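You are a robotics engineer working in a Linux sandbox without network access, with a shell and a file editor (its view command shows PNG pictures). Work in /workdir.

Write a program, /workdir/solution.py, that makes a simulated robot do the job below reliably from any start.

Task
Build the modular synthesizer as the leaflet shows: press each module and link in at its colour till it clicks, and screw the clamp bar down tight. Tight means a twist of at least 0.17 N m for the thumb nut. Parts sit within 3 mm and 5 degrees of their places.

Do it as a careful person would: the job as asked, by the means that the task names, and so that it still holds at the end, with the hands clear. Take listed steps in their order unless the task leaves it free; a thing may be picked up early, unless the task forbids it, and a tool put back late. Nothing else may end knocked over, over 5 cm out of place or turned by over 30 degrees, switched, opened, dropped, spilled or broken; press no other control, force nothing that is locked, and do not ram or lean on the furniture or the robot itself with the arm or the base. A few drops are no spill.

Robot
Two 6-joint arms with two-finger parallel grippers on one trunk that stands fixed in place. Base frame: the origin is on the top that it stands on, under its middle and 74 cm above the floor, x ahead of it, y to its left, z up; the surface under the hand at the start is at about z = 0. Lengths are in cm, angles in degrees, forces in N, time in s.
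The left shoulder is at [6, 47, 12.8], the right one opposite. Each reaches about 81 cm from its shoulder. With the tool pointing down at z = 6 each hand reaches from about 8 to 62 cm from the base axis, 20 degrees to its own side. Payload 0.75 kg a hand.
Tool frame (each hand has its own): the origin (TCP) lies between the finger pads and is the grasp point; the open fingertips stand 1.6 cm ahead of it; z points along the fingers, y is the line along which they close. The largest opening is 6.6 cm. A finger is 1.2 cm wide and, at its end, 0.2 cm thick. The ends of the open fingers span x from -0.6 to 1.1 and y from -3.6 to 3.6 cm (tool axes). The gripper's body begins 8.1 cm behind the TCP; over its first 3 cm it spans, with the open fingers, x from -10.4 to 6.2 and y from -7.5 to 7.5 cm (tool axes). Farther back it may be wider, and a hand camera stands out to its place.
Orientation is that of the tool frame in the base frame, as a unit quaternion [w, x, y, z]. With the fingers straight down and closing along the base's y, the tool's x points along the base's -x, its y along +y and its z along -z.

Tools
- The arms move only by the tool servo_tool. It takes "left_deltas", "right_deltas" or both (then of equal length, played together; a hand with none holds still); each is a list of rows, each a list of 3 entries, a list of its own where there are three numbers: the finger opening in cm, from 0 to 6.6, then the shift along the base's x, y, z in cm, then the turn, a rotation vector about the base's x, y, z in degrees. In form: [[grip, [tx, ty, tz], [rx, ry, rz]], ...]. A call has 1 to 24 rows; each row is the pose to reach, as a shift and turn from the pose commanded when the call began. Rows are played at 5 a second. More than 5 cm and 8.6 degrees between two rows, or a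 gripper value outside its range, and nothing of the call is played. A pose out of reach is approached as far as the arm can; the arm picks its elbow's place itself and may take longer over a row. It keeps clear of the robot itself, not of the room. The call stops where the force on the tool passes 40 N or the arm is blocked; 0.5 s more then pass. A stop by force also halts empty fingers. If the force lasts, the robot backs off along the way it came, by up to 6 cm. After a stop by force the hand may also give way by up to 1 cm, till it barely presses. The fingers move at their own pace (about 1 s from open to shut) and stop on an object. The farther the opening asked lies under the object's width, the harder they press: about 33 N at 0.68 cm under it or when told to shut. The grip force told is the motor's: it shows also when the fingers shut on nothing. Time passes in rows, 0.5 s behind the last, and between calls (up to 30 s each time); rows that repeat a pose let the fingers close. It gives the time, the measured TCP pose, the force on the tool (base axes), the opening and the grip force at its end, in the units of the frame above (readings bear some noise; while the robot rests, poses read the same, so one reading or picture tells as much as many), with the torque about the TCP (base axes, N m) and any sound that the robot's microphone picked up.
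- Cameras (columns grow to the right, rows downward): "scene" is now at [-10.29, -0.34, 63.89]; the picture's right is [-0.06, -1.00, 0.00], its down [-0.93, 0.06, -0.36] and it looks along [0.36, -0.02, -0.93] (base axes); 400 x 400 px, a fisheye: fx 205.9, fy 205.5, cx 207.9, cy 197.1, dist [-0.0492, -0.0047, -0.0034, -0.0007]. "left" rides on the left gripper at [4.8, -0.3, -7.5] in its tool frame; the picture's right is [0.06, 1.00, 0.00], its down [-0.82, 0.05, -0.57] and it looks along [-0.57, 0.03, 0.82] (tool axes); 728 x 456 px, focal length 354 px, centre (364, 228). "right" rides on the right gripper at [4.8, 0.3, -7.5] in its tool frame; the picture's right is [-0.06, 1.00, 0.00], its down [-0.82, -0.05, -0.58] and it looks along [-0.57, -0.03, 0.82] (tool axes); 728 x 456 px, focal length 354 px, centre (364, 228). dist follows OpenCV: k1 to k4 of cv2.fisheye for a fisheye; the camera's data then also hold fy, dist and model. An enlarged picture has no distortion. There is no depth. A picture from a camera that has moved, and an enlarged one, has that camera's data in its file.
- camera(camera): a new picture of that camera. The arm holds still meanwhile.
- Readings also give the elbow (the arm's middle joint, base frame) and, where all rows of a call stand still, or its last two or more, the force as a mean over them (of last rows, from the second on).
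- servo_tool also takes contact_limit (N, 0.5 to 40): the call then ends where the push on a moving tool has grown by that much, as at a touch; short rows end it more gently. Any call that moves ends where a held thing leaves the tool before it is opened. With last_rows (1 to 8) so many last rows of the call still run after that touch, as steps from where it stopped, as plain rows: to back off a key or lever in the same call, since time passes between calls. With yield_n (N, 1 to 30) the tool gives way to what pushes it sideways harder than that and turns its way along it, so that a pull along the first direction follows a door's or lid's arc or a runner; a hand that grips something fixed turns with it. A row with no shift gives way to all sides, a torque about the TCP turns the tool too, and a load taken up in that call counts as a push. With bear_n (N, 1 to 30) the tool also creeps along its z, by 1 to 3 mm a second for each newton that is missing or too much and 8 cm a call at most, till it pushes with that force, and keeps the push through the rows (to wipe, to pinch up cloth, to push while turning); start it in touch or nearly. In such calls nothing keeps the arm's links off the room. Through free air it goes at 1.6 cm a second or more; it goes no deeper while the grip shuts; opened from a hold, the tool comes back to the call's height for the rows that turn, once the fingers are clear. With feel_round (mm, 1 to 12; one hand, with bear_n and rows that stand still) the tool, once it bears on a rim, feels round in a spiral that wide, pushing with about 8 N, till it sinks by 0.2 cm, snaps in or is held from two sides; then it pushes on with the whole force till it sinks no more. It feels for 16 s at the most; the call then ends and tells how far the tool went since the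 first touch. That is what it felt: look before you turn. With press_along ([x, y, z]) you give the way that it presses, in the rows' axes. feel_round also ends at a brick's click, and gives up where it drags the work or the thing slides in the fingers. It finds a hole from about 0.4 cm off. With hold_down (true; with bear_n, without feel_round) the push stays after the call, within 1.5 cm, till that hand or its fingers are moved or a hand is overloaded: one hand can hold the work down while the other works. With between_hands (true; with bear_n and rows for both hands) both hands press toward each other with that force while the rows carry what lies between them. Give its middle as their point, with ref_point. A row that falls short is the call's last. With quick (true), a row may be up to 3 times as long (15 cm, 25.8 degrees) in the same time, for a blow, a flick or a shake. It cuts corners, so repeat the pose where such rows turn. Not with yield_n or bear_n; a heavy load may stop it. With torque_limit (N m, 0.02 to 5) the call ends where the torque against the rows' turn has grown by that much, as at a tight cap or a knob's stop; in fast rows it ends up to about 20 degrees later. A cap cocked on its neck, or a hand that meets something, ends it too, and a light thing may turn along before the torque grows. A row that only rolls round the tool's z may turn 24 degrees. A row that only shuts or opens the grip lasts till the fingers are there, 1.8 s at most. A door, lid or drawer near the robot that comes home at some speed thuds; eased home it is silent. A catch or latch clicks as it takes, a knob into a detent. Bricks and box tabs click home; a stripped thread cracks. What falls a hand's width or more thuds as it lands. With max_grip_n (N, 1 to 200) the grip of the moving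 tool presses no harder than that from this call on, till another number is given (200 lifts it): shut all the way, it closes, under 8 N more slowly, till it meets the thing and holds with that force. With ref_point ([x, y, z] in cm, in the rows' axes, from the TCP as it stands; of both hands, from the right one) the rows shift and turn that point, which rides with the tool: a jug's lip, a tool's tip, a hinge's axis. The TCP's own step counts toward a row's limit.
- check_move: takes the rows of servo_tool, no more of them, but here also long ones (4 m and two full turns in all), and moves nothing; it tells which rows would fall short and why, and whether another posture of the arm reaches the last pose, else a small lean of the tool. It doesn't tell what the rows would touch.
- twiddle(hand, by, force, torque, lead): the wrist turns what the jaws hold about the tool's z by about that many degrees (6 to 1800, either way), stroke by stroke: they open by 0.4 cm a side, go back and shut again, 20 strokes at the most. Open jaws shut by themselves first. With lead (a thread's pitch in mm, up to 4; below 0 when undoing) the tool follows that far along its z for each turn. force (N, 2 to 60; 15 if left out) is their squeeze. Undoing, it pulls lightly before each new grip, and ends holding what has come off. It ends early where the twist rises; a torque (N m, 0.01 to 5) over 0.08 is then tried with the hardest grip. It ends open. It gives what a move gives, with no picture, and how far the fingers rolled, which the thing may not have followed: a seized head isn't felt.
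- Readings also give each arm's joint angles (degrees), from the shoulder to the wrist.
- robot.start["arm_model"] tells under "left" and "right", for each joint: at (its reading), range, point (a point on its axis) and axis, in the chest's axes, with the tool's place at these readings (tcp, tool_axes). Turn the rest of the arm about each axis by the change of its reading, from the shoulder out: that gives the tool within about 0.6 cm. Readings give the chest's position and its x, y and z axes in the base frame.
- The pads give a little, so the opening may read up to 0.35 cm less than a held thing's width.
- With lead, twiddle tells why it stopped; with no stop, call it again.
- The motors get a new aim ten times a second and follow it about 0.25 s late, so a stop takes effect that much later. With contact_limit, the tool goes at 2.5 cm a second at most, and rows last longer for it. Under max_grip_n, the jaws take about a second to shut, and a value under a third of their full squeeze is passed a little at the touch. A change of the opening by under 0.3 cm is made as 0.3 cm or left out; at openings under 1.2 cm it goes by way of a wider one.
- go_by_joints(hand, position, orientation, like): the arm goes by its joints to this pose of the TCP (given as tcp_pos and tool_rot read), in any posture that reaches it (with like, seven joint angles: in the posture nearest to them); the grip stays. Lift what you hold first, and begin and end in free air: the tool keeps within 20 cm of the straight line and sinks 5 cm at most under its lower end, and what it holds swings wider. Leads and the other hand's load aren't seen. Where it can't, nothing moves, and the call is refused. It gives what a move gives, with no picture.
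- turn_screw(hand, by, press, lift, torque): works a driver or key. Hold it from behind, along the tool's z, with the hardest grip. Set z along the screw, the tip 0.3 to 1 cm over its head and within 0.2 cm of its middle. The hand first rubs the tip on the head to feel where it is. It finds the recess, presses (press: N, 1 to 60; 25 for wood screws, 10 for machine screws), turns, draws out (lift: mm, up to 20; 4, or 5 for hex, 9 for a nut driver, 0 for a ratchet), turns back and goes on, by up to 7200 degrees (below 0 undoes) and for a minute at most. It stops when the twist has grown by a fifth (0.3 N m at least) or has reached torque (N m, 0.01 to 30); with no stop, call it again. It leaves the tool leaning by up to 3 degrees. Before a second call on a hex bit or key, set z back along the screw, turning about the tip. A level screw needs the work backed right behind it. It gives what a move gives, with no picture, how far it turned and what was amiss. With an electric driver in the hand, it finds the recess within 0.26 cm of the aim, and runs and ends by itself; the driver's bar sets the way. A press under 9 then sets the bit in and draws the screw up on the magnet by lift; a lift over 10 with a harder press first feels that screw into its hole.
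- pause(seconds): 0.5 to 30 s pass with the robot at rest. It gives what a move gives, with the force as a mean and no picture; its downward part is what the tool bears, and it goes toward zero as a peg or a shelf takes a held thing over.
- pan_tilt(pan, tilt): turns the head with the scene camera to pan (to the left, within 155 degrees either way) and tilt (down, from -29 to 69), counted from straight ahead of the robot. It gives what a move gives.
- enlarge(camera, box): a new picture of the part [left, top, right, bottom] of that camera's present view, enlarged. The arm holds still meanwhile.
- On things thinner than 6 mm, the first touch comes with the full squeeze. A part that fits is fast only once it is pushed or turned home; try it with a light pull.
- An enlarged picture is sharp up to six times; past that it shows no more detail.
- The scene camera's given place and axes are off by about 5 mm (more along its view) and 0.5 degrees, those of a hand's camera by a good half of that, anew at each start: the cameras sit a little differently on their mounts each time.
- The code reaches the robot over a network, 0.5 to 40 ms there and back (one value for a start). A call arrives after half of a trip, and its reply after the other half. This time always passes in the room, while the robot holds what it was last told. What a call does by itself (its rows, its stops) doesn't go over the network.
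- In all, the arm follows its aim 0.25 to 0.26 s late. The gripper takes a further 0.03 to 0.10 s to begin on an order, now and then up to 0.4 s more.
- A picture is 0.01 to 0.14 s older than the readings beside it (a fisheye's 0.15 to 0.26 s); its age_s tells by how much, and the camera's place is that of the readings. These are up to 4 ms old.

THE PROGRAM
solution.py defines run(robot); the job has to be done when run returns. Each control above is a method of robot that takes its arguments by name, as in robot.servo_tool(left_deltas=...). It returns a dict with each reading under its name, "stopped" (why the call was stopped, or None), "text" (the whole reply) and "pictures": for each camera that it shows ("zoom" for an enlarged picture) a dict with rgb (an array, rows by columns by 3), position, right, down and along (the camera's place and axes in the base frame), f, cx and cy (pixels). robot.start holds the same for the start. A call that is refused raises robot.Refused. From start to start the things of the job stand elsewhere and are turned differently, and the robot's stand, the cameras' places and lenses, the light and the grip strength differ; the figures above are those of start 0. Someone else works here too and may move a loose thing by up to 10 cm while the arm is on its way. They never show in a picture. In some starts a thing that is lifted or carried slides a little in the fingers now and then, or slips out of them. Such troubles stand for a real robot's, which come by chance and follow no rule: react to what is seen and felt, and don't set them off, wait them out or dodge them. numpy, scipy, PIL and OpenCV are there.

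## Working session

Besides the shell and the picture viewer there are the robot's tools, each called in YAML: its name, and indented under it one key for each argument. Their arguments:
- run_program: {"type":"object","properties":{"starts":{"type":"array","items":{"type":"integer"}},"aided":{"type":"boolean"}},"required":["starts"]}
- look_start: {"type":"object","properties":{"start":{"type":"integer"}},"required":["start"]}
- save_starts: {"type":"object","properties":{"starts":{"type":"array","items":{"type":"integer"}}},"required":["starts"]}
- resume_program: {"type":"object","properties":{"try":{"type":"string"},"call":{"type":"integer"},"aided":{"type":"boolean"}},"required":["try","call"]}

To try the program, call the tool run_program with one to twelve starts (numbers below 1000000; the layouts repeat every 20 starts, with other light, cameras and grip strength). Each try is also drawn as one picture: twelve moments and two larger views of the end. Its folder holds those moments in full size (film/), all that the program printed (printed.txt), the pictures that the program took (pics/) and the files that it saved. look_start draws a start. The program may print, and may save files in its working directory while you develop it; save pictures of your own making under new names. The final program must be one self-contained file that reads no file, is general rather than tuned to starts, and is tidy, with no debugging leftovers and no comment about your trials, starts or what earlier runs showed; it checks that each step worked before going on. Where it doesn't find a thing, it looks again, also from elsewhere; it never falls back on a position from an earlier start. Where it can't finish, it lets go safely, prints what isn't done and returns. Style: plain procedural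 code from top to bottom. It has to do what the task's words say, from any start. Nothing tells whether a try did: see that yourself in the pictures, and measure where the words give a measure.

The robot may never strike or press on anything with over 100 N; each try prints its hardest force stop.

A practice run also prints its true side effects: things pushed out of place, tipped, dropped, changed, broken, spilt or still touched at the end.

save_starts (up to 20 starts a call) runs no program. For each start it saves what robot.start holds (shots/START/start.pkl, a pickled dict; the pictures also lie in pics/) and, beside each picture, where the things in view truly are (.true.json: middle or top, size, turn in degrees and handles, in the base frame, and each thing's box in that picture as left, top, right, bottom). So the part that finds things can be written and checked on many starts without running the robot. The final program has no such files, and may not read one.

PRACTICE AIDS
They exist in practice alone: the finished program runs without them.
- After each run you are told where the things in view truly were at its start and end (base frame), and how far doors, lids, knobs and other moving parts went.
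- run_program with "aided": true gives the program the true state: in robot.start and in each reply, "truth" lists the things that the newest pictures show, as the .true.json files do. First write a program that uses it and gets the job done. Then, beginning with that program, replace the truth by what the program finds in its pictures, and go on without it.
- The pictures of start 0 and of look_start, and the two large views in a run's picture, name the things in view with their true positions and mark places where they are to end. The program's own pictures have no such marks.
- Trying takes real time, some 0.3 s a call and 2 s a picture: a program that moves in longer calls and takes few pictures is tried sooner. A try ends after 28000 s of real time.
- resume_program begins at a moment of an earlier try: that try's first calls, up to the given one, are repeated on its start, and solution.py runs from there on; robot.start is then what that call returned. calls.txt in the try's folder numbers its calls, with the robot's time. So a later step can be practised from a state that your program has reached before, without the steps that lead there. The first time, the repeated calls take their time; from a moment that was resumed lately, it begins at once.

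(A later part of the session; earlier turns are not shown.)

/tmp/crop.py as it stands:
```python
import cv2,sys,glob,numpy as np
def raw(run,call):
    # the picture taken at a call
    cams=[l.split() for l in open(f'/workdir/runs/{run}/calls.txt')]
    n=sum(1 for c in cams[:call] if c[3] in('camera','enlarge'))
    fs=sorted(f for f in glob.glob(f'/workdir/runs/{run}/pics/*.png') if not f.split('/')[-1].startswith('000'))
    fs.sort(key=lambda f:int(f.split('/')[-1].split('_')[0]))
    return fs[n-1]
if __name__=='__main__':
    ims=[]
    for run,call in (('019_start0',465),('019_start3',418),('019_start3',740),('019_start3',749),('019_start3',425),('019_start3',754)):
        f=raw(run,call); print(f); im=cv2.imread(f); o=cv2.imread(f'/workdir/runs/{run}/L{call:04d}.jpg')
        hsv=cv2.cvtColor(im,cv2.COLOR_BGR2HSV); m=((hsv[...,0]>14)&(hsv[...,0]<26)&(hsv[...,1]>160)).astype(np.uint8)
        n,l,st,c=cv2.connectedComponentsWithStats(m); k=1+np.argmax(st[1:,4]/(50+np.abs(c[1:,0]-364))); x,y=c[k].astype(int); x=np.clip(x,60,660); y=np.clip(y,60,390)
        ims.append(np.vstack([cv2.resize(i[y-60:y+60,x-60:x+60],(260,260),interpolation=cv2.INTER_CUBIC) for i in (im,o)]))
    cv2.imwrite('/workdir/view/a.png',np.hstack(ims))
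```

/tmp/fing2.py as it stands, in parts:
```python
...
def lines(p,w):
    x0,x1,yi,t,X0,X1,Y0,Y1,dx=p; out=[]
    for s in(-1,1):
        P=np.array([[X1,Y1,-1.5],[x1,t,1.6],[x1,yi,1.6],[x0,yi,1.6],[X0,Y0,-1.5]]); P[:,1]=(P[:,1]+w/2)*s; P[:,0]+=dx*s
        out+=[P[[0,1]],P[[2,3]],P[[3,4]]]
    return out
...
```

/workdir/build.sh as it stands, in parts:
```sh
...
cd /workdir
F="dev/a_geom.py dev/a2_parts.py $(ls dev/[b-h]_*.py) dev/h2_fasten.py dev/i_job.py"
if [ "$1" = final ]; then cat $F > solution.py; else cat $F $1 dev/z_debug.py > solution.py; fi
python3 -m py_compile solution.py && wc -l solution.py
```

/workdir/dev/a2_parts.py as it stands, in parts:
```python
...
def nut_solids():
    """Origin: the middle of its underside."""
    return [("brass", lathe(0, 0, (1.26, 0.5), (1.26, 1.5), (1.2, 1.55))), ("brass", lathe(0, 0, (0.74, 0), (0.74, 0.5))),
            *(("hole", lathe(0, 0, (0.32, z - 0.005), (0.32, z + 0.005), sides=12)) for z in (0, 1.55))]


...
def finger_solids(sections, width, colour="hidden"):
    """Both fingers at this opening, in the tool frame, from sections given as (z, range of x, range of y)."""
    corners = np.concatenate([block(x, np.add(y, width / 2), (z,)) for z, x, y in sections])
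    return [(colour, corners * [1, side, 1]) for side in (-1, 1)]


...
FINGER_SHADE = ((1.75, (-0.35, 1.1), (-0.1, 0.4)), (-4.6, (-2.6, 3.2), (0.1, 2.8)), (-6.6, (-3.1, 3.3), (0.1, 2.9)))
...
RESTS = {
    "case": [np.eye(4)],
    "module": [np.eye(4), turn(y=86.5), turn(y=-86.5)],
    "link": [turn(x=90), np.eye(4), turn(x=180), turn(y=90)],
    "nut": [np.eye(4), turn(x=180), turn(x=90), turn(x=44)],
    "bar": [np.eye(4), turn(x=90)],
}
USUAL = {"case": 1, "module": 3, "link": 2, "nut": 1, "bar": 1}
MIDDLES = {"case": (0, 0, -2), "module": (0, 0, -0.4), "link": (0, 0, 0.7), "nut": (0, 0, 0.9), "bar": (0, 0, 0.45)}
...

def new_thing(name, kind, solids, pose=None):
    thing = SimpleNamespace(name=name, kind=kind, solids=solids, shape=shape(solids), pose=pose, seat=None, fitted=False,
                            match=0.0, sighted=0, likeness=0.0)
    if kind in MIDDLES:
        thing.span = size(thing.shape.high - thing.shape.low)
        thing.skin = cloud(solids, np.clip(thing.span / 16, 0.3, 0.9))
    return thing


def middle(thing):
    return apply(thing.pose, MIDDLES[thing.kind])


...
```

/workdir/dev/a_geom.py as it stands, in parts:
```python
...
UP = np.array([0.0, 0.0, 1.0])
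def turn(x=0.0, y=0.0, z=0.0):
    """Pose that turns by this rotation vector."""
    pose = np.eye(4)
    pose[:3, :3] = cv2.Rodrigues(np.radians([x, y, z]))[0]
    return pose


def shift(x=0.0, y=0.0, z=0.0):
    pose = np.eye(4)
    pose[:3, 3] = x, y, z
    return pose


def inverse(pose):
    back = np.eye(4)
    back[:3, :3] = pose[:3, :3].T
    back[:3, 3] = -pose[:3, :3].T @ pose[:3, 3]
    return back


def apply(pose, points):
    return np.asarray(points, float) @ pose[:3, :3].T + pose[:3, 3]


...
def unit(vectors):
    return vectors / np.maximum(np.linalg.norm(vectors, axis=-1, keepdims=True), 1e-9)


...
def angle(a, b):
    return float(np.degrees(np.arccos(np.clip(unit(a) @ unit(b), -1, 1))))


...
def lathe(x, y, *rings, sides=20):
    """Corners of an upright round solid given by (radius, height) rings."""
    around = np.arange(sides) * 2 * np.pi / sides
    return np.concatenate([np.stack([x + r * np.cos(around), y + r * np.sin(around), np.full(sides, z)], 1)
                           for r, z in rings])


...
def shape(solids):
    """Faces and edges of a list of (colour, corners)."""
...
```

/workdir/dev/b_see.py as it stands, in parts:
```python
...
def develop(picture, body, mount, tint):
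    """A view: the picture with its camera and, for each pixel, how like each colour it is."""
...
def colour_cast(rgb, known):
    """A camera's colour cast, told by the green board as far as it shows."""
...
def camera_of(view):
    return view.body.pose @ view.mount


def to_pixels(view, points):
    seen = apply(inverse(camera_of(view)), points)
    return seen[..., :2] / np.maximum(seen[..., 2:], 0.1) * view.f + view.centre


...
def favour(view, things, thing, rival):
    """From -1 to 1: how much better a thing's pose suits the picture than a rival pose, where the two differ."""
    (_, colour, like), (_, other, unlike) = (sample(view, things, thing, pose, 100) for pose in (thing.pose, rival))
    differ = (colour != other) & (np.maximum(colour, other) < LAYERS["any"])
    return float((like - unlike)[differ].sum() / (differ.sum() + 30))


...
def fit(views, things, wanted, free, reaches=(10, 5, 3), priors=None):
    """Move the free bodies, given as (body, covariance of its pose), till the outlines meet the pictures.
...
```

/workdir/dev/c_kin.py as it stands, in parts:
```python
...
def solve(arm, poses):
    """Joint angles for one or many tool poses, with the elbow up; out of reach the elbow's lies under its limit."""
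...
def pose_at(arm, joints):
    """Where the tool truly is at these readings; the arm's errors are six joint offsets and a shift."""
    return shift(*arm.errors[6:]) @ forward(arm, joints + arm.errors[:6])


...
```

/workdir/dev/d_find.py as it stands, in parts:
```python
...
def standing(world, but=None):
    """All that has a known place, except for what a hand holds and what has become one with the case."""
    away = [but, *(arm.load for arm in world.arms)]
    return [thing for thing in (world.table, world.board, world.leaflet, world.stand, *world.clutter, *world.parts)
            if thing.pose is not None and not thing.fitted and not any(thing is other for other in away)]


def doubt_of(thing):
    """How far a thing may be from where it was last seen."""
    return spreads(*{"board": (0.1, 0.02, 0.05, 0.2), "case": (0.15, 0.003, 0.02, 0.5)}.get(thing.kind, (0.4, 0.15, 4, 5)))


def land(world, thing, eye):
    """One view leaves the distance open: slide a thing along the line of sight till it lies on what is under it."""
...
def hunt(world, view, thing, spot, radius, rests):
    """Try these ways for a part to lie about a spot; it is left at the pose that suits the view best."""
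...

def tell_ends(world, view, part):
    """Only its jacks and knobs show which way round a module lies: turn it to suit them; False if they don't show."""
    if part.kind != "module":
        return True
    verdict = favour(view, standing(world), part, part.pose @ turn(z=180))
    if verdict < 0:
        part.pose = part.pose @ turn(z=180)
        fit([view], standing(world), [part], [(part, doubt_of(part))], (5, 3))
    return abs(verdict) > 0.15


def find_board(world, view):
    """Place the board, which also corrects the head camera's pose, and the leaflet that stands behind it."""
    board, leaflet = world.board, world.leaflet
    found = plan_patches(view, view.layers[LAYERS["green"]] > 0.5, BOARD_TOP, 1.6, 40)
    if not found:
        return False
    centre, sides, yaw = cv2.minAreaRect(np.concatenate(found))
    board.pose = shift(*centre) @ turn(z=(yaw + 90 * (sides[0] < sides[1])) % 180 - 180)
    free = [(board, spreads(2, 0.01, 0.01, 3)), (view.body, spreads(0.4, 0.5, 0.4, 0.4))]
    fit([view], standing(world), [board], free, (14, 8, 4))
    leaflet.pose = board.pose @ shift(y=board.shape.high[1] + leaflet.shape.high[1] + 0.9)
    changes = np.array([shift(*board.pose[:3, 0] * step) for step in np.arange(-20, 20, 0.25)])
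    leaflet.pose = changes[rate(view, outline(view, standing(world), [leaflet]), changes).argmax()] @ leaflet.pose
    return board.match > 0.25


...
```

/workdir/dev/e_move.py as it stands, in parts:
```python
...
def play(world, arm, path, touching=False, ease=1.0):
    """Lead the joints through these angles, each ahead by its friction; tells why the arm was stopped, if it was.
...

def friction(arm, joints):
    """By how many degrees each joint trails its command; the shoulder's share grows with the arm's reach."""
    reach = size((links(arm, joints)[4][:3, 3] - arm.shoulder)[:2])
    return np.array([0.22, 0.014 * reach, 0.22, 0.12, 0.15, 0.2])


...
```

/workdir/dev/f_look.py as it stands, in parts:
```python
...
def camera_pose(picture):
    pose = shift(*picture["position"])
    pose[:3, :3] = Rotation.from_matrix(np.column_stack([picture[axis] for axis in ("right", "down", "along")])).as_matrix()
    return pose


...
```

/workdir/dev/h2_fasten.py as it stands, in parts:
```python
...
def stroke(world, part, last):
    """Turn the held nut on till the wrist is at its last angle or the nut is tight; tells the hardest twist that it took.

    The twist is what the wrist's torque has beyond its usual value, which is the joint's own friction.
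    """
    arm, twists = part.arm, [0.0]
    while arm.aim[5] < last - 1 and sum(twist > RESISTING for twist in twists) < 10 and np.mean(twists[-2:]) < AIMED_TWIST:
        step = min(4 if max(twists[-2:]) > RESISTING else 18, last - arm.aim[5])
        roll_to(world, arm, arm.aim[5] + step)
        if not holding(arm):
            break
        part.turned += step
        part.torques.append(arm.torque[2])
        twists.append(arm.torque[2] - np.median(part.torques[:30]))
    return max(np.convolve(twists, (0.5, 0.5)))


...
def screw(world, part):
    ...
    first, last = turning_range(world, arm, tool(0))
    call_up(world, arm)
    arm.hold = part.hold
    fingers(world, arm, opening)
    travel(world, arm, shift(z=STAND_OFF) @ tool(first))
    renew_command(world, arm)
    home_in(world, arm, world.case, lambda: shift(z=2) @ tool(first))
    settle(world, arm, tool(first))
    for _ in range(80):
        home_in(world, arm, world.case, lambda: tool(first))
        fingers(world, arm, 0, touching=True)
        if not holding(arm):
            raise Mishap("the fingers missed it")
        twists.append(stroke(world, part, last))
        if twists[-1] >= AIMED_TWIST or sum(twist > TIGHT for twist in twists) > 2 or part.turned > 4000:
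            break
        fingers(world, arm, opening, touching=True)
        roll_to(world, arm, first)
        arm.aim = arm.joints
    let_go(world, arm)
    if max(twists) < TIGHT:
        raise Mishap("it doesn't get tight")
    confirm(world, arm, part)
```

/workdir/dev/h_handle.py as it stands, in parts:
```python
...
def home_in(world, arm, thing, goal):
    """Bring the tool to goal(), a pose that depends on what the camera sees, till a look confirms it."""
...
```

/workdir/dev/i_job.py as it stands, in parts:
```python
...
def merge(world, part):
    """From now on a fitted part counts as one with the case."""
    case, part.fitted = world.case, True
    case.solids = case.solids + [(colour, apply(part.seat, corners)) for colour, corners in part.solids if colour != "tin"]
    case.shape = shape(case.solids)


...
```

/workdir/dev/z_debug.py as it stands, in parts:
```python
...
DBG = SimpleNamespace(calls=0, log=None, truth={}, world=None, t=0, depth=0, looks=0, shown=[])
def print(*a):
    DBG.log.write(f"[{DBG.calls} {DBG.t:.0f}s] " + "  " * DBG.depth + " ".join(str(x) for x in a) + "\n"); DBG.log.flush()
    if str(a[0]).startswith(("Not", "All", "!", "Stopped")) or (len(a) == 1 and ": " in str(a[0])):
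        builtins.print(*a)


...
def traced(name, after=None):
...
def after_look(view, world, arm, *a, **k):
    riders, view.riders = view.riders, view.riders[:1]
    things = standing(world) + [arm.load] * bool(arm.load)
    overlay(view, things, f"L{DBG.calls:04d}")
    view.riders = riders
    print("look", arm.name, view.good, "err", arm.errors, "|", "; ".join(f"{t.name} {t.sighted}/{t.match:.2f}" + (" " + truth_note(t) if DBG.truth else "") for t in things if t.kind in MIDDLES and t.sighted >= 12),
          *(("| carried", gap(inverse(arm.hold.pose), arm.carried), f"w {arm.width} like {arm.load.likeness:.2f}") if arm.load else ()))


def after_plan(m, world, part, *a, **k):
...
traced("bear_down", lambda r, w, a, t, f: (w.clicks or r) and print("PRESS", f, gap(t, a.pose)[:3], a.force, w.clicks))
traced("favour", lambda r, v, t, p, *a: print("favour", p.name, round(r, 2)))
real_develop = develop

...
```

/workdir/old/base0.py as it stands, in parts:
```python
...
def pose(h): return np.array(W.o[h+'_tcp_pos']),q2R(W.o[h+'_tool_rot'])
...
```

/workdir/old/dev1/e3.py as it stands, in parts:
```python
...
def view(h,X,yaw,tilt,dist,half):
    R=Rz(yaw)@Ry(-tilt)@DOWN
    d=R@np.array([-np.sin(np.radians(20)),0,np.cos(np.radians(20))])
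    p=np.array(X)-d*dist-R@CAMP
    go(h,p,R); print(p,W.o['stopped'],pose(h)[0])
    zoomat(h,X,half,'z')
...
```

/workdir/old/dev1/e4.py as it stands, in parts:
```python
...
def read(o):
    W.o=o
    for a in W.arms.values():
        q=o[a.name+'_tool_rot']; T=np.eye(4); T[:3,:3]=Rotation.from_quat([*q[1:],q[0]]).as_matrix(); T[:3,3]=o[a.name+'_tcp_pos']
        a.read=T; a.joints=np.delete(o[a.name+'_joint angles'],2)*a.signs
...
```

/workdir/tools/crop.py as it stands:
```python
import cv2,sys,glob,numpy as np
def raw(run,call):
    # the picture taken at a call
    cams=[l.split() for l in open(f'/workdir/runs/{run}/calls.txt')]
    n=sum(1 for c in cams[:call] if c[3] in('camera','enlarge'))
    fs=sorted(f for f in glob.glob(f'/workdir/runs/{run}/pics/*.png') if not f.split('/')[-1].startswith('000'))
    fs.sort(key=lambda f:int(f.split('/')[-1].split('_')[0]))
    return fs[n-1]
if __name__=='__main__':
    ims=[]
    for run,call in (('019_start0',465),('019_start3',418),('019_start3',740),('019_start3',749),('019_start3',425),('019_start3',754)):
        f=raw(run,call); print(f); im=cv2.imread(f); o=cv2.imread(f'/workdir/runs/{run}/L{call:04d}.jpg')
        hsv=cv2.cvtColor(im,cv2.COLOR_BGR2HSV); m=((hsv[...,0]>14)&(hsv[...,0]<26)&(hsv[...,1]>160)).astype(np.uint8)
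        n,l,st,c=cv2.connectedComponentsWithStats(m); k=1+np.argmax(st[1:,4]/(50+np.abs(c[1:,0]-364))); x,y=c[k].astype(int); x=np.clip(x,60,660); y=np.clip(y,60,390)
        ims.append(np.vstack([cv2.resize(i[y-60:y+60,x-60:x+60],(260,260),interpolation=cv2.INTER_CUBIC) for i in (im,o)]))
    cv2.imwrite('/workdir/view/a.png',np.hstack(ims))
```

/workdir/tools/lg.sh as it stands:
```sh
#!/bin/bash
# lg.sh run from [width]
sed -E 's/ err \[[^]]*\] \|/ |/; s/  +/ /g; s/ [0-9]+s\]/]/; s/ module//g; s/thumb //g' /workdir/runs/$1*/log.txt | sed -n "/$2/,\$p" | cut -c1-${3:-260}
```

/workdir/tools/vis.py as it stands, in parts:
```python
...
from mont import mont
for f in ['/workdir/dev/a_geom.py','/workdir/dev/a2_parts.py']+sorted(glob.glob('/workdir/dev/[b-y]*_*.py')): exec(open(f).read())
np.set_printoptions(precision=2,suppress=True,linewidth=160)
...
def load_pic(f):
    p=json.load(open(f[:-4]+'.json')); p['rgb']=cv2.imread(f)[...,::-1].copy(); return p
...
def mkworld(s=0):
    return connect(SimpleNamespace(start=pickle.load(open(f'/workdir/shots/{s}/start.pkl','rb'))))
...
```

View /workdir/view/a.png

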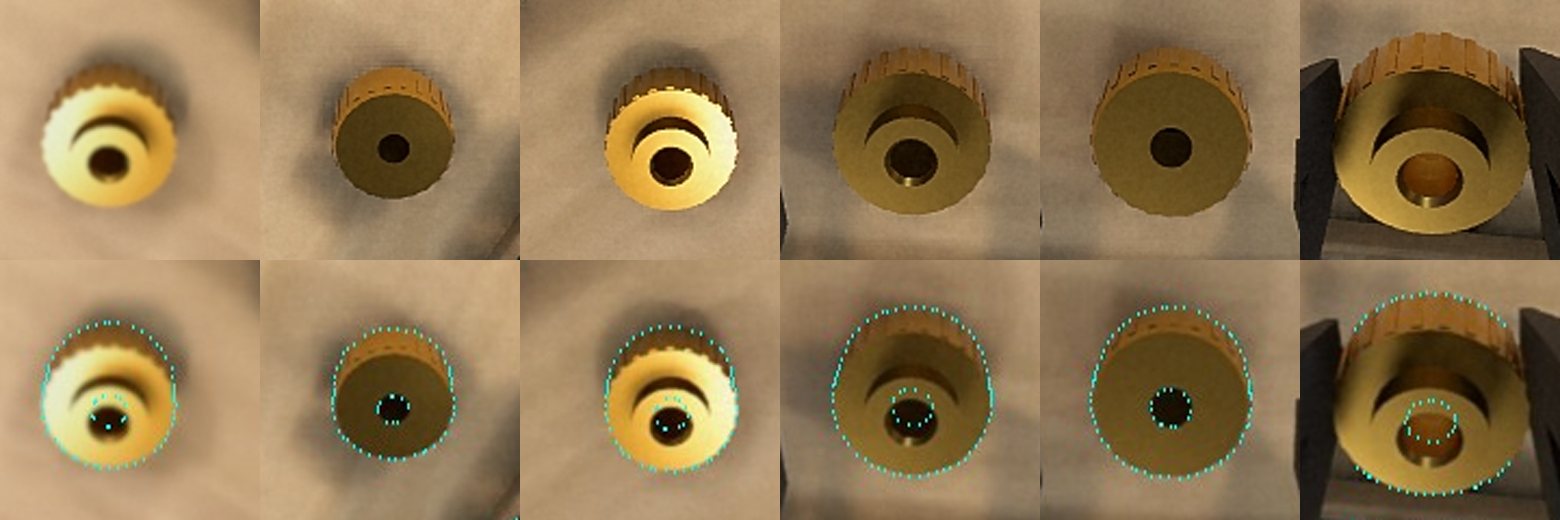

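```bash
cd /workdir && awk -F'[][]' '$2>=542 && $2<=583' runs/019_start4/moves.txt | sed -E 's/ +/ /g; s/want \[[^]]*\] //; s/left \[[^]]*\] //' | cut -c1-170; tools/lg.sh 019_start4 "^.542" 200 | head -14
```

```text
[542] l n2 q [-54.54 44.77 47.32 1.66 88.26 154.11] = [ 0.14 0.01 0.02 0.08 -0.17 -0.83] F [ 3.9 -7.5 0.2] w 2.35 []
[543] l n3 q [-54.47 44.76 47.1 1.82 88.47 154.66] = [ 0.03 -0.06 -0.11 -0.01 -0.04 -0.36] F [-0.9 0.09 -4.53] w 3.54 []
[546] l n28 q [-54.39 44.48 46.9 1.78 88.61 -34.85] = [-0.04 -0.06 -0.48 0.28 0.12 0.04] F [-2. 2.4 -2.4] w 3.54 []
[548] l n2 q [-54.55 44.37 48.87 1.62 86.76 -35.42] = [-0.05 0.08 0.48 0.06 -0.08 -0.44] F [ 13. -15.7 1.1] w 3.54 []
[549] l n2 q [-54.61 44.33 48.75 1.62 87.4 -35.46] = [ 0.1 -0.03 0.38 -0.34 -0.36 -0.44] F [ 3.6 -3.2 -3.2] w 3.54 []
[550] l n2 q [-54.65 44.12 48.6 1.79 87.6 -34.92] = [ 0.08 -0.04 0.09 -0.31 -0.14 0.14] F [ 2.1 -3.5 -4.5] w 3.54 []
[552] l n3 q [-54.67 43.67 48.98 1.87 87.1 -34.95] = [-0.02 0.04 -0.2 0.32 0.35 0.05] F [ 7.58 -9.86 -0.92] w 2.33 []
[553] l n3 q [-54.66 43.73 48.88 1.86 87.18 -17.04] = [-0.03 0.04 -0.2 0.31 0.33 -0.05] F [ 3. -3.7 -0.3] w 2.33 []
[554] l n3 q [-54.63 43.67 48.99 1.8 87.1 0.97] = [-0.03 0.03 -0.2 0.36 0.3 -0.06] F [ 5.6 -6.1 0.6] w 2.33 []
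[555] l n3 q [-54.61 43.63 49.05 1.77 87.04 19.04] = [-0.04 0.02 -0.2 0.4 0.29 -0.02] F [ 10.6 -13.4 0. ] w 2.33 []
[556] l n3 q [-54.64 43.66 48.97 1.74 87.42 36.74] = [ 0.05 -0.04 -0.22 0.17 0.08 -0.3 ] F [ 3.1 -5.5 1.1] w 2.33 []
[557] l n3 q [-54.66 43.62 49.03 1.83 87.34 54.95] = [ 0.04 -0.04 -0.22 0.14 0.19 -0.06] F [-0.2 1.1 -0.7] w 2.33 []
[558] l n3 q [-54.63 43.6 49.07 1.74 87.28 73.18] = [ 0.04 -0.03 -0.22 0.23 0.13 0.13] F [-5.4 7.7 -3. ] w 2.31 []
[559] l n3 q [-54.69 43.72 48.87 1.85 87.53 91.04] = [ 0.06 -0.04 -0.21 0.03 0.13 0.05] F [ 3.3 -4. -0.4] w 2.31 []
[560] l n3 q [-54.69 43.73 48.87 1.8 87.64 108.91] = [ 0.1 -0.06 -0.2 -0.03 0.02 -0.09] F [ 8.1 -10.1 1.5] w 2.31 []
[561] l n3 q [-54.69 43.66 49.01 1.79 87.44 127.18] = [ 0.09 -0.04 -0.19 0.07 0.08 0.18] F [-2.2 3.6 -0.9] w 2.31 []
[562] l n3 q [-54.69 43.73 48.89 1.78 87.54 145.26] = [ 0.09 -0.03 -0.19 0.04 0.05 0.27] F [ 5.3 -7.8 0.1] w 2.31 []
[563] l n2 q [-54.66 43.66 49.02 1.65 87.5 155.07] = [ 0.12 -0.05 -0.19 0.1 -0.07 0.09] F [-2.4 2.4 -0.9] w 2.31 []
[564] l n3 q [-54.68 43.48 49.27 1.84 86.83 155.24] = [ 0. 0.05 -0.23 0.47 0.42 0.32] F [ 6.74 -9.35 -1.35] w 3.52 []
[567] l n28 q [-54.73 43.44 48.48 1.78 87.25 -34.64] = [-0.03 0.21 -0.68 0.83 0.61 0.48] F [ 5.1 -4.5 -0.6] w 3.52 []
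[569] l n2 q [-54.71 43.36 50.32 1.79 86.48 -35.13] = [-0.02 -0.03 0.18 -0.13 0.05 -0.11] F [ 9.3 -12.6 1. ] w 3.52 []
[571] l n3 q [-54.79 43.3 50.42 1.79 86.6 -35.09] = [ 0.09 -0.03 0.06 -0.17 -0.08 0.08] F [ 6.17 -8.07 0.25] w 2.38 []
[572] l n3 q [-54.71 43.36 50.32 1.7 86.72 -17.62] = [ 0.06 -0.06 0.06 -0.17 -0.18 -0.54] F [ 2.4 -2.5 -0.7] w 2.38 []
[573] l n3 q [-54.63 43.37 50.29 1.59 86.76 0.56] = [ 0.03 -0.09 0.06 -0.13 -0.29 -0.45] F [ 6.2 -8.7 0.3] w 2.38 []
[574] l n3 q [-54.58 43.24 50.53 1.6 86.5 18.73] = [-0.01 -0.11 0.06 -0.02 -0.2 -0.31] F [ 0.5 -0.4 0.7] w 2.38 []
[575] l n3 q [-54.55 43.29 50.45 1.59 86.52 36.49] = [-0.05 -0.11 0.06 0.01 -0.19 -0.6 ] F [ 1. -0.4 0.1] w 2.38 []
[576] l n3 q [-54.52 43.35 50.34 1.61 86.53 54.75] = [-0.09 -0.1 0.07 0.01 -0.17 -0.35] F [ 6.5 -8.5 -0.5] w 2.38 []
[577] l n3 q [-54.5 43.33 50.36 1.53 86.41 72.69] = [-0.11 -0.07 0.06 0.16 -0.16 -0.45] F [ 5.5 -6.1 -1. ] w 2.38 []
[578] l n3 q [-54.5 43.32 50.38 1.56 86.27 90.7 ] = [-0.14 -0.04 0.06 0.25 -0.06 -0.42] F [ 9.7 -12.4 0.1] w 2.4 []
[579] l n3 q [-54.48 43.13 50.75 1.54 85.85 108.73] = [-0.16 -0.03 0.07 0.46 0.06 -0.4 ] F [ 12. -16.8 2.4] w 2.4 []
[580] l n3 q [-54.56 43.06 50.89 1.49 85.95 126.71] = [-0.04 -0.05 0.08 0.34 -0.08 -0.35] F [ 4.9 -5.3 0.4] w 2.4 []
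[581] l n3 q [-54.56 43.13 50.76 1.38 86.02 144.69] = [-0.02 -0.01 0.08 0.4 -0.17 -0.39] F [ 1.4 -3. -0.1] w 2.4 []
[582] l n2 q [-54.59 43.03 50.93 1.44 85.75 154.63] = [-0.03 0.03 0.07 0.53 -0. -0.49] F [ 8.4 -11.3 0.1] w 2.38 []
[583] l n3 q [-54.59 43.14 50.91 1.43 85.5 154.74] = [-0.08 0.1 0.16 0.67 0.08 -0.37] F [ 5.83 -8.12 2.18] w 3.49 []
[542] STROKE 760 0.05 idle 0.11 w 2.35 grip 33.0 case [33.8 -6.55] -88.4
[547] look left True | case 218/0.50 err [ 0.69 0.39 -1.17] tilt 0/0; left nut 77/0.83 err [0.95 0.3 0.14] tilt 0/0
[551] look left True | case 206/0.45 err [ 0.68 0.4 -1.17] tilt 0/0; left nut 84/0.75 err [0.75 0.4 0.09] tilt 0/0
[563] STROKE 950 0.03 idle 0.11 w 2.31 grip 33.1 case [33.68 -6.5 ] -87.8
[568] look left True | case 231/0.54 err [ 0.69 0.33 -1.17] tilt 0/0; left nut 79/0.76 err [0.93 0.21 0.09] tilt 0/0
[570] look left True | case 203/0.44 err [ 0.69 0.35 -1.17] tilt 0/0; left nut 83/0.76 err [0.72 0.31 0.04] tilt 0/0
[582] STROKE 1140 0.06 idle 0.11 w 2.38 grip 32.8 case [33.59 -6.45] -86.9
[587] look left True | case 199/0.43 err [ 0.72 0.38 -1.17] tilt 0/0; left nut 82/0.73 err [0.9 0.24 0.14] tilt 0/0
[599] STROKE 1330 0.04 idle 0.11 w 2.35 grip 33.2 case [33.52 -6.42] -86.5
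[604] look left True | case 196/0.45 err [ 0.69 0.29 -1.17] tilt 0/0; left nut 79/0.78 err [0.76 0.31 0.08] tilt 0/0
[616] STROKE 1520 0.04 idle 0.11 w 2.31 grip 32.7 case [33.49 -6.41] -86.3
[621] look left True | case 209/0.44 err [ 0.67 0.31 -1.17] tilt 0/0; left nut 75/0.72 err [0.7 0.33 0.13] tilt 0/0
[633] STROKE 1710 0.02 idle 0.11 w 2.38 grip 33.1 case [33.47 -6.38] -86.3
[638] look left True | case 201/0.41 err [ 0.7 0.27 -1.17] tilt 0/0; left nut 78/0.86 err [0.68 0.37 0.08] tilt 0/0
```

```bash
cd /workdir && python3 - <<'EOF'
def sub(f, a, b, n=1):
    s=open(f).read(); assert s.count(a)>=1, (f,a); open(f,'w').write(s.replace(a,b,n))
sub('dev/a2_parts.py','''*(("hole", lathe(0, 0, (0.32, z - 0.005), (0.32, z + 0.005), sides=12)) for z in (0, 1.55))]''','''*(("hole", lathe(0, 0, (r, z - 0.005), (r, z + 0.005), sides=12)) for r, z in ((0.4, 0), (0.3, 1.55)))]''')
sub('dev/a2_parts.py','"nut": 1, "bar": 1}','"nut": 2, "bar": 1}')
EOF
cat > /tmp/t2.py <<'EOF'
exec(open('/workdir/tools/vis.py').read())
from crop import raw
import re
for run in sorted(glob.glob('/workdir/runs/019*')):
    run=run.split('/')[-1]; lines=open(f'/workdir/runs/{run}/log.txt').read().split('\n')
    for i,l in enumerate(lines):
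        m=re.match(r'\[(\d+) .*hunt \w+ thumb nut \d+ \[(.*?)\]',l)
        if not m: continue
        call=int(m[1]); spot=np.array(m[2].split(),float); look=lines[i-1]
        name=re.search(r'look (\w+)',look)[1]; err=np.array(re.search(r'err \[(.*?)\]',look)[1].split(),float)
        tilt=re.search(r'thumb nut \d+/[\d.]+ err \[.*?\] tilt \d+/(\d+)',look)
        w=mkworld(int(run.split('start')[1])); arm=w.arms[name=='right']
        p=load_pic(raw(run,call)); arm.joints=solve(arm,camera_pose(p)@inverse(arm.mount)); arm.errors=err
        arm.mount[:3,3]=np.array([re.search(r'\[(.*?)\]$',x[10:])[1].split() for x in lines if f'mount {name}' in x][-1],float)
        arm.pose=pose_at(arm,arm.joints); v=develop(p,arm,arm.mount,colour_cast(p['rgb'],np.ones(3)))
        w.board.pose=shift(30.8,0,-5); nut=w.parts[6]; res=[]
        for rest in RESTS['nut'][:2]:
            r=hunt(w,v,nut,np.array([*spot[:2],spot[2]-0.9]),0.8,[rest]); res.append(nut.pose); print(f'{r:.0f} {nut.sighted}/{nut.match:.2f}/{nut.likeness:.2f} t{angle(nut.pose[:3,2],UP):.0f}',end=' | ')
        nut.pose=res[0]; print(run,call,'true',tilt and tilt[1],'favour up',round(favour(v,standing(w),nut,res[1]),2))
EOF
python3 /tmp/t2.py
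```

```text
14 54/0.72/0.63 t1 | 20 55/0.89/0.63 t179 | 019_start0 465 true 180 favour up -0.0
37 53/1.00/0.99 t2 | 29 53/0.87/0.97 t175 | 019_start12 461 true 0 favour up 0.63
5 50/0.40/1.00 t3 | -6 52/0.17/0.98 t175 | 019_start12 701 true 0 favour up 0.72
34 51/0.98/0.98 t2 | 28 52/0.85/0.98 t174 | 019_start3 418 true 0 favour up 0.2
5 55/0.78/0.20 t3 | 5 56/0.71/0.21 t179 | 019_start3 448 true 0 favour up -0.04
35 55/0.96/0.96 t2 | 31 57/0.88/0.94 t175 | 019_start3 450 true 0 favour up 0.61
18 54/0.81/0.66 t4 | 23 55/0.93/0.67 t178 | 019_start3 740 true 180 favour up -0.25
24 54/0.91/0.75 t1 | 14 56/0.64/0.72 t175 | 019_start4 418 true 0 favour up 0.59
7 49/0.47/0.86 t5 | 7 50/0.46/0.89 t167 | 019_start4 727 true 0 favour up 0.45
```

```bash
cd /workdir && cat >> /tmp/t2.py <<'EOF'
        g=np.log(v.rgb.mean(2)+10); out=[]
        for pose in (res[0],res[1]@shift(z=1.05+1.55)@turn(x=180)@shift(z=0)):
            pose=pose if pose is res[0] else res[1]@shift(z=2.05)@turn(x=180)
            rings=np.array([lathe(0,0,(r,1.55),sides=36) for r in np.arange(0.45,1.06,0.1)])
            px=to_pixels(v,apply(pose,rings)).astype(np.float32)
            b=cv2.remap(g,px,None,cv2.INTER_LINEAR)
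            out.append(np.round(np.percentile(np.abs(np.diff(b,axis=0)).max(0),[50,75,90]),2))
        print('      relief',out)
EOF
python3 /tmp/t2.py | grep -oE "true [0-9]+|relief.*" | paste - -
```

```text
true 180	relief [array([0.7 , 0.78, 0.85]), array([0.69, 0.75, 0.82])]
true 0	relief [array([0.02, 0.03, 0.04]), array([0.03, 0.07, 0.12])]
true 0	relief [array([0.03, 0.03, 0.04]), array([0.04, 0.21, 0.44])]
true 0	relief [array([0.04, 0.04, 0.05]), array([0.05, 0.09, 0.21])]
true 0	relief [array([0.01, 0.01, 0.02]), array([0.01, 0.03, 0.09])]
true 0	relief [array([0.01, 0.02, 0.02]), array([0.02, 0.02, 0.03])]
true 180	relief [array([0.92, 1.14, 1.37]), array([0.97, 1.21, 1.28])]
true 0	relief [array([0.01, 0.02, 0.02]), array([0.02, 0.02, 0.03])]
true 0	relief [array([0.03, 0.04, 0.08]), array([0.03, 0.04, 0.15])]
```

```bash
cd /workdir && python3 - <<'EOF'
def sub(f, a, b, n=1):
    s=open(f).read(); assert s.count(a)>=1, (f,a); open(f,'w').write(s.replace(a,b,n))
s=open('dev/d_find.py').read()
a=s.index('def tell_ends('); b=s.index('def find_board(')
s=s[:a]+'''def relief(view, nut_pose):
    """How sharply the brightness changes across the top of a nut: that is smooth, unlike the side with the hub."""
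    rings = np.array([lathe(0, 0, (radius, 1.55), sides=36) for radius in np.arange(0.45, 1.06, 0.1)])
    pixels = to_pixels(view, apply(nut_pose, rings)).astype(np.float32)
    bright = cv2.remap(np.log(view.rgb.mean(2) + 10), pixels, None, cv2.INTER_LINEAR)
    return float(np.median(np.abs(np.diff(bright, axis=0)).max(0)))


def tell_ends(world, view, part):
    """Turn a module or nut end for end if its jacks and knobs, or its hub, ask for that; False if they don't show."""
    if part.kind not in END_FOR_END:
        return True
    rival, eye = part.pose @ END_FOR_END[part.kind], camera_of(view)[:3, 3]
    facing = part.pose[:3, 2] @ unit(eye - middle(part))
    if part.kind == "nut" and abs(facing) > 0.5:
        verdict = np.sign(facing) * np.log(0.2 / max(relief(view, part.pose if facing > 0 else rival), 0.02)) / 3
    else:
        verdict = favour(view, standing(world), part, rival)
    if verdict < 0:
        part.pose = rival
        land(world, part, eye)
        fit([view], standing(world), [part], [(part, doubt_of(part))], (5, 3))
    return abs(verdict) > 0.15


'''+s[b:]
open('dev/d_find.py','w').write(s)
sub('dev/a2_parts.py','''

def new_thing(''','''# Turns that leave a part looking much the same, but the wrong way round.
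END_FOR_END = {"module": turn(z=180), "nut": shift(z=2.05) @ turn(x=180)}


def new_thing(''')
sub('dev/a2_parts.py','''}
# Turns that leave a part looking much''','''}
# Turns that leave a part looking much''')
sub('dev/e_move.py','''def friction(''','''def slacken(world, arm):
    """Take back the command's lead for friction, so that the arm doesn't pull at what the fingers hold."""
    goal = arm.aim
    arm.aim, arm.way = goal + arm.way * friction(arm, goal), np.zeros(6)
    play(world, arm, [goal], touching=True, ease=0.0)


def friction(''')
sub('dev/h2_fasten.py','''    arm, twists = part.arm, [0.0]
''','''    arm, twists = part.arm, [0.0]
    slacken(world, arm)
''')
sub('dev/h2_fasten.py','''    for _ in range(80):
        home_in(''','''    for _ in range(int(3200 / (last - first))):
        home_in(''')
sub('dev/h2_fasten.py',' > 2 or part.turned > 4000:',' > 2:')
sub('dev/z_debug.py','''traced("favour", lambda r, v, t, p, *a: print("favour", p.name, round(r, 2)))''','''traced("favour", lambda r, v, t, p, *a: print("favour", p.name, round(r, 2)))
traced("relief", lambda r, v, p: print("relief", round(r, 2)))''')
sub('dev/z_debug.py','''    view.riders = riders
''','''    view.riders = riders
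    with open("states.pkl", "ab") as f:
        pickle.dump(dict(call=DBG.calls, arm=arm.name, pose=arm.pose, mount=arm.mount, width=arm.width, tint=arm.tint, errors=[a.errors for a in world.arms], joints=[a.joints for a in world.arms],
                         load=arm.load and arm.load.name, board=world.board.pose, leaflet=world.leaflet.pose, clutter=[c.solids for c in world.clutter], parts={p.name: (p.pose, p.fitted) for p in world.parts}), f)
''')
EOF
cat >> tools/vis.py <<'EOF'
from crop import raw
def state(run,call,pic=True):
    """world and view as they were after the look at this call"""
    w=mkworld(int(run.split('start')[1])%20); f=open(f'/workdir/runs/{run}/states.pkl','rb')
    while True:
        s=pickle.load(f)
        if s['call']>=call: break
    w.board.pose,w.leaflet.pose=s['board'],s['leaflet']; w.clutter=[new_thing('heap','heap',c,np.eye(4)) for c in s['clutter']]
    for a,e,j in zip(w.arms,s['errors'],s['joints']): a.errors=e; a.joints=a.aim=j; a.pose=pose_at(a,j)
    arm=w.arms[s['arm']=='right']; arm.mount,arm.width,arm.tint=s['mount'],s['width'],s['tint']
    for p in w.parts:
        p.pose,fitted=s['parts'][p.name]
        if fitted: merge(w,p)
        if p.name==s['load']: arm.load=p; arm.carried=inverse(arm.pose)@p.pose
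    v=develop(load_pic(raw(run,s['call'])),arm,arm.mount,arm.tint); v.riders=[(shape(finger_solids(FINGER_SHADE,arm.width)),np.eye(4))]
    return w,arm,v
EOF
sed -i 's/^if __name__==.__main__.:/if False:/' tools/crop.py; sed -n '/^ALIKE/,/^def new_thing/p' dev/a2_parts.py | tail -8; ./build.sh; tools/sum.sh 019_start12 'LOWER [a-z]|HEAD|PRESS|MISHAP' 130
```

```text
    "nut": [turn(z=yaw) for yaw in range(0, 360, 15)],
    "bar": [turn(z=yaw) @ flip for yaw in (0, 180) for flip in (np.eye(4), shift(z=BAR_HEIGHT) @ turn(x=180))],
}
# Turns that leave a part looking much the same, but the wrong way round.
END_FOR_END = {"module": turn(z=180), "nut": shift(z=2.05) @ turn(x=180)}


def new_thing(name, kind, solids, pose=None):
1859 solution.py
== 019_start12
62 LOWER orange -0.19 [-0.03 -0.04] F 0.9
114 HEAD orange [-0.05 -0.04] 85/0.87 case 326/0.83 err [ 0.18 0.1 -0.01] tilt 0/1 err [ 0.09 0.05 -1.2 ] tilt 0/0
128 LOWER orange 0.46 [-0.01 -0.12] F -0.9
160 PRESS 21 [-0. 0.08 -1.28] [ 3.4 3.8 15.8] 1
194 HEAD purple [-0.11 -0.02] 99/0.58 case 434/0.82 err [0.08 0.09 0.07] tilt 0/0 err [ 0.02 0.04 -1.19] tilt 0/0
205 LOWER purple 1.93 [-0.12 0.1 ] F -6.0
211 HEAD purple [-0.07 -0.05] 85/0.73 case 433/0.81 err [ 0.11 0.06 -0.08] tilt 0/1 err [ 0.01 -0.01 -1.19] tilt 0/0
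225 LOWER purple 0.2 [ 0.03 -0.13] F 1.5
257 PRESS 21 [ 0.02 0.28 -1.46] [ 4.7 6.1 21.2] 1
294 HEAD white [0.02 0.03] 69/0.87 case 518/0.75 err [ 0.23 0. -0.21] tilt 0/1 err [ 0.15 0.01 -1.19] tilt 0/0
308 LOWER white 0.41 [ 0.13 -0.1 ] F -1.7
336 PRESS 24 [-0.02 -0.14 -1.45] [ 1.1 3.8 25.3] 1
371 HEAD pink [-0.08 -0.01] 55/0.84 case 644/0.79 err [0.23 0.07 0.05] tilt 0/1 err [ 0.17 -0.04 -1.19] tilt 0/0
382 LOWER pink 0.05 [0.04 0.04] F 1.9
409 PRESS 21 [ 0.07 -0.14 -1.37] [ 2.6 5.1 20.2] 1
440 HEAD clamp bar [ 0.02 -0.13] 91/0.93 case 272/0.70 err [-0.14 0.24 -0.09] tilt 0/1 err [-0.09 0.12 -1.19] tilt 0/0
455 LOWER clamp bar -0.18 [0. 0.07] F 6.8
487 HEAD left nut [-0. 0.] 7/0.86 case 624/0.83 err [0.11 0.08 0.32] tilt 2/1 err [-0. 0.06 -1.19] tilt 0/0
492 LOWER left nut 0.82 [0.06 0.3 ] F 4.6
495 HEAD left nut [-0. 0.] 7/0.86 case 605/0.85 err [0.14 0.05 0.3 ] tilt 1/2 err [ 0.02 0.05 -1.19] tilt 0/0
503 LOWER left nut 0.03 [0.11 0.05] F 5.0
729 HEAD right nut [-0. -0.] 9/1.00 case 464/0.75 err [ 0.15 -0.02 0.23] tilt 0/2 err [ 0.16 -0.02 -1.19] tilt 0/0
739 LOWER right nut -0.0 [-0.18 -0.08] F -5.1
966 LOWER blue link 0.4 [ 0.06 -0.12] F 7.0
996 MISHAP it has slipped in the fingers
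1018 LOWER blue link 0.06 [0.11 0.13] F 4.1
1054 HEAD blue link [0. 0.] 0/0.00 case 357/0.67 err [ 0.12 -0.07 0.31] tilt 0/1 err [ 0.18 -0.07 -1.19] tilt 0/0
1063 LOWER blue link -0.1 [0.04 0.02] F 2.4
1093 PRESS 21 [-0.09 0.23 -0.53] [ 5.5 5.9 24. ] 1
1126 LOWER yellow link 0.39 [0. 0.1] F 5.6
1160 HEAD yellow link [0. 0.] 0/0.00 case 292/0.61 err [ 0.17 -0.13 0.33] tilt 0/1 err [ 0.23 -0.08 -1.19] tilt 0/0
1168 LOWER yellow link 0.22 [0.02 0.02] F 5.3
1176 HEAD yellow link [0. 0.] 0/0.00 case 299/0.63 err [ 0.08 -0.08 0.31] tilt 0/0 err [ 0.21 -0.07 -1.19] tilt 0/0
1182 LOWER yellow link 0.41 [0.06 0.05] F 1.4
1188 HEAD yellow link [0. 0.] 0/0.00 case 299/0.66 err [ 0.13 -0.07 0.35] tilt 0/1 err [ 0.2 -0.06 -1.19] tilt 0/0
1194 LOWER yellow link 0.46 [-0.02 0.07] F 4.3
1202 HEAD yellow link [0. 0.] 0/0.00 case 296/0.66 err [ 0.06 -0.07 0.32] tilt 0/1 err [ 0.09 -0.05 -1.19] tilt 0/0
1209 LOWER yellow link 0.25 [0.07 0.01] F -0.2
1212 HEAD yellow link [0. 0.] 0/0.00 case 297/0.64 err [ 0.02 -0.05 0.31] tilt 0/1 err [ 0.08 -0.04 -1.19] tilt 0/0
1219 LOWER yellow link 0.54 [-0.01 0.11] F 4.7
1225 HEAD yellow link [0. 0.] 0/0.00 case 301/0.64 err [ 0.11 -0.03 0.31] tilt 1/1 err [ 0.08 -0.04 -1.19] tilt 0/0
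1232 LOWER yellow link -0.1 [-0.11 0.14] F 1.1
1260 PRESS 12 [-0.05 0.26 -0.43] [-2. -2.4 16.7] 1
1293 LOWER red link -0.09 [ 0.04 -0.02] F 5.9
1331 LOWER red link 0.12 [0.06 0.09] F 3.4
1360 HEAD red link [0. 0.] 0/0.00 case 366/0.80 err [ 0.23 -0.03 0.07] tilt 1/2 err [ 0.08 -0.01 -1.19] tilt 0/0
1366 LOWER red link -0.25 [0.05 0.02] F 5.5
1395 PRESS 21 [ 0.04 0.04 -0.49] [ 2.3 2.8 23.2] 1
```

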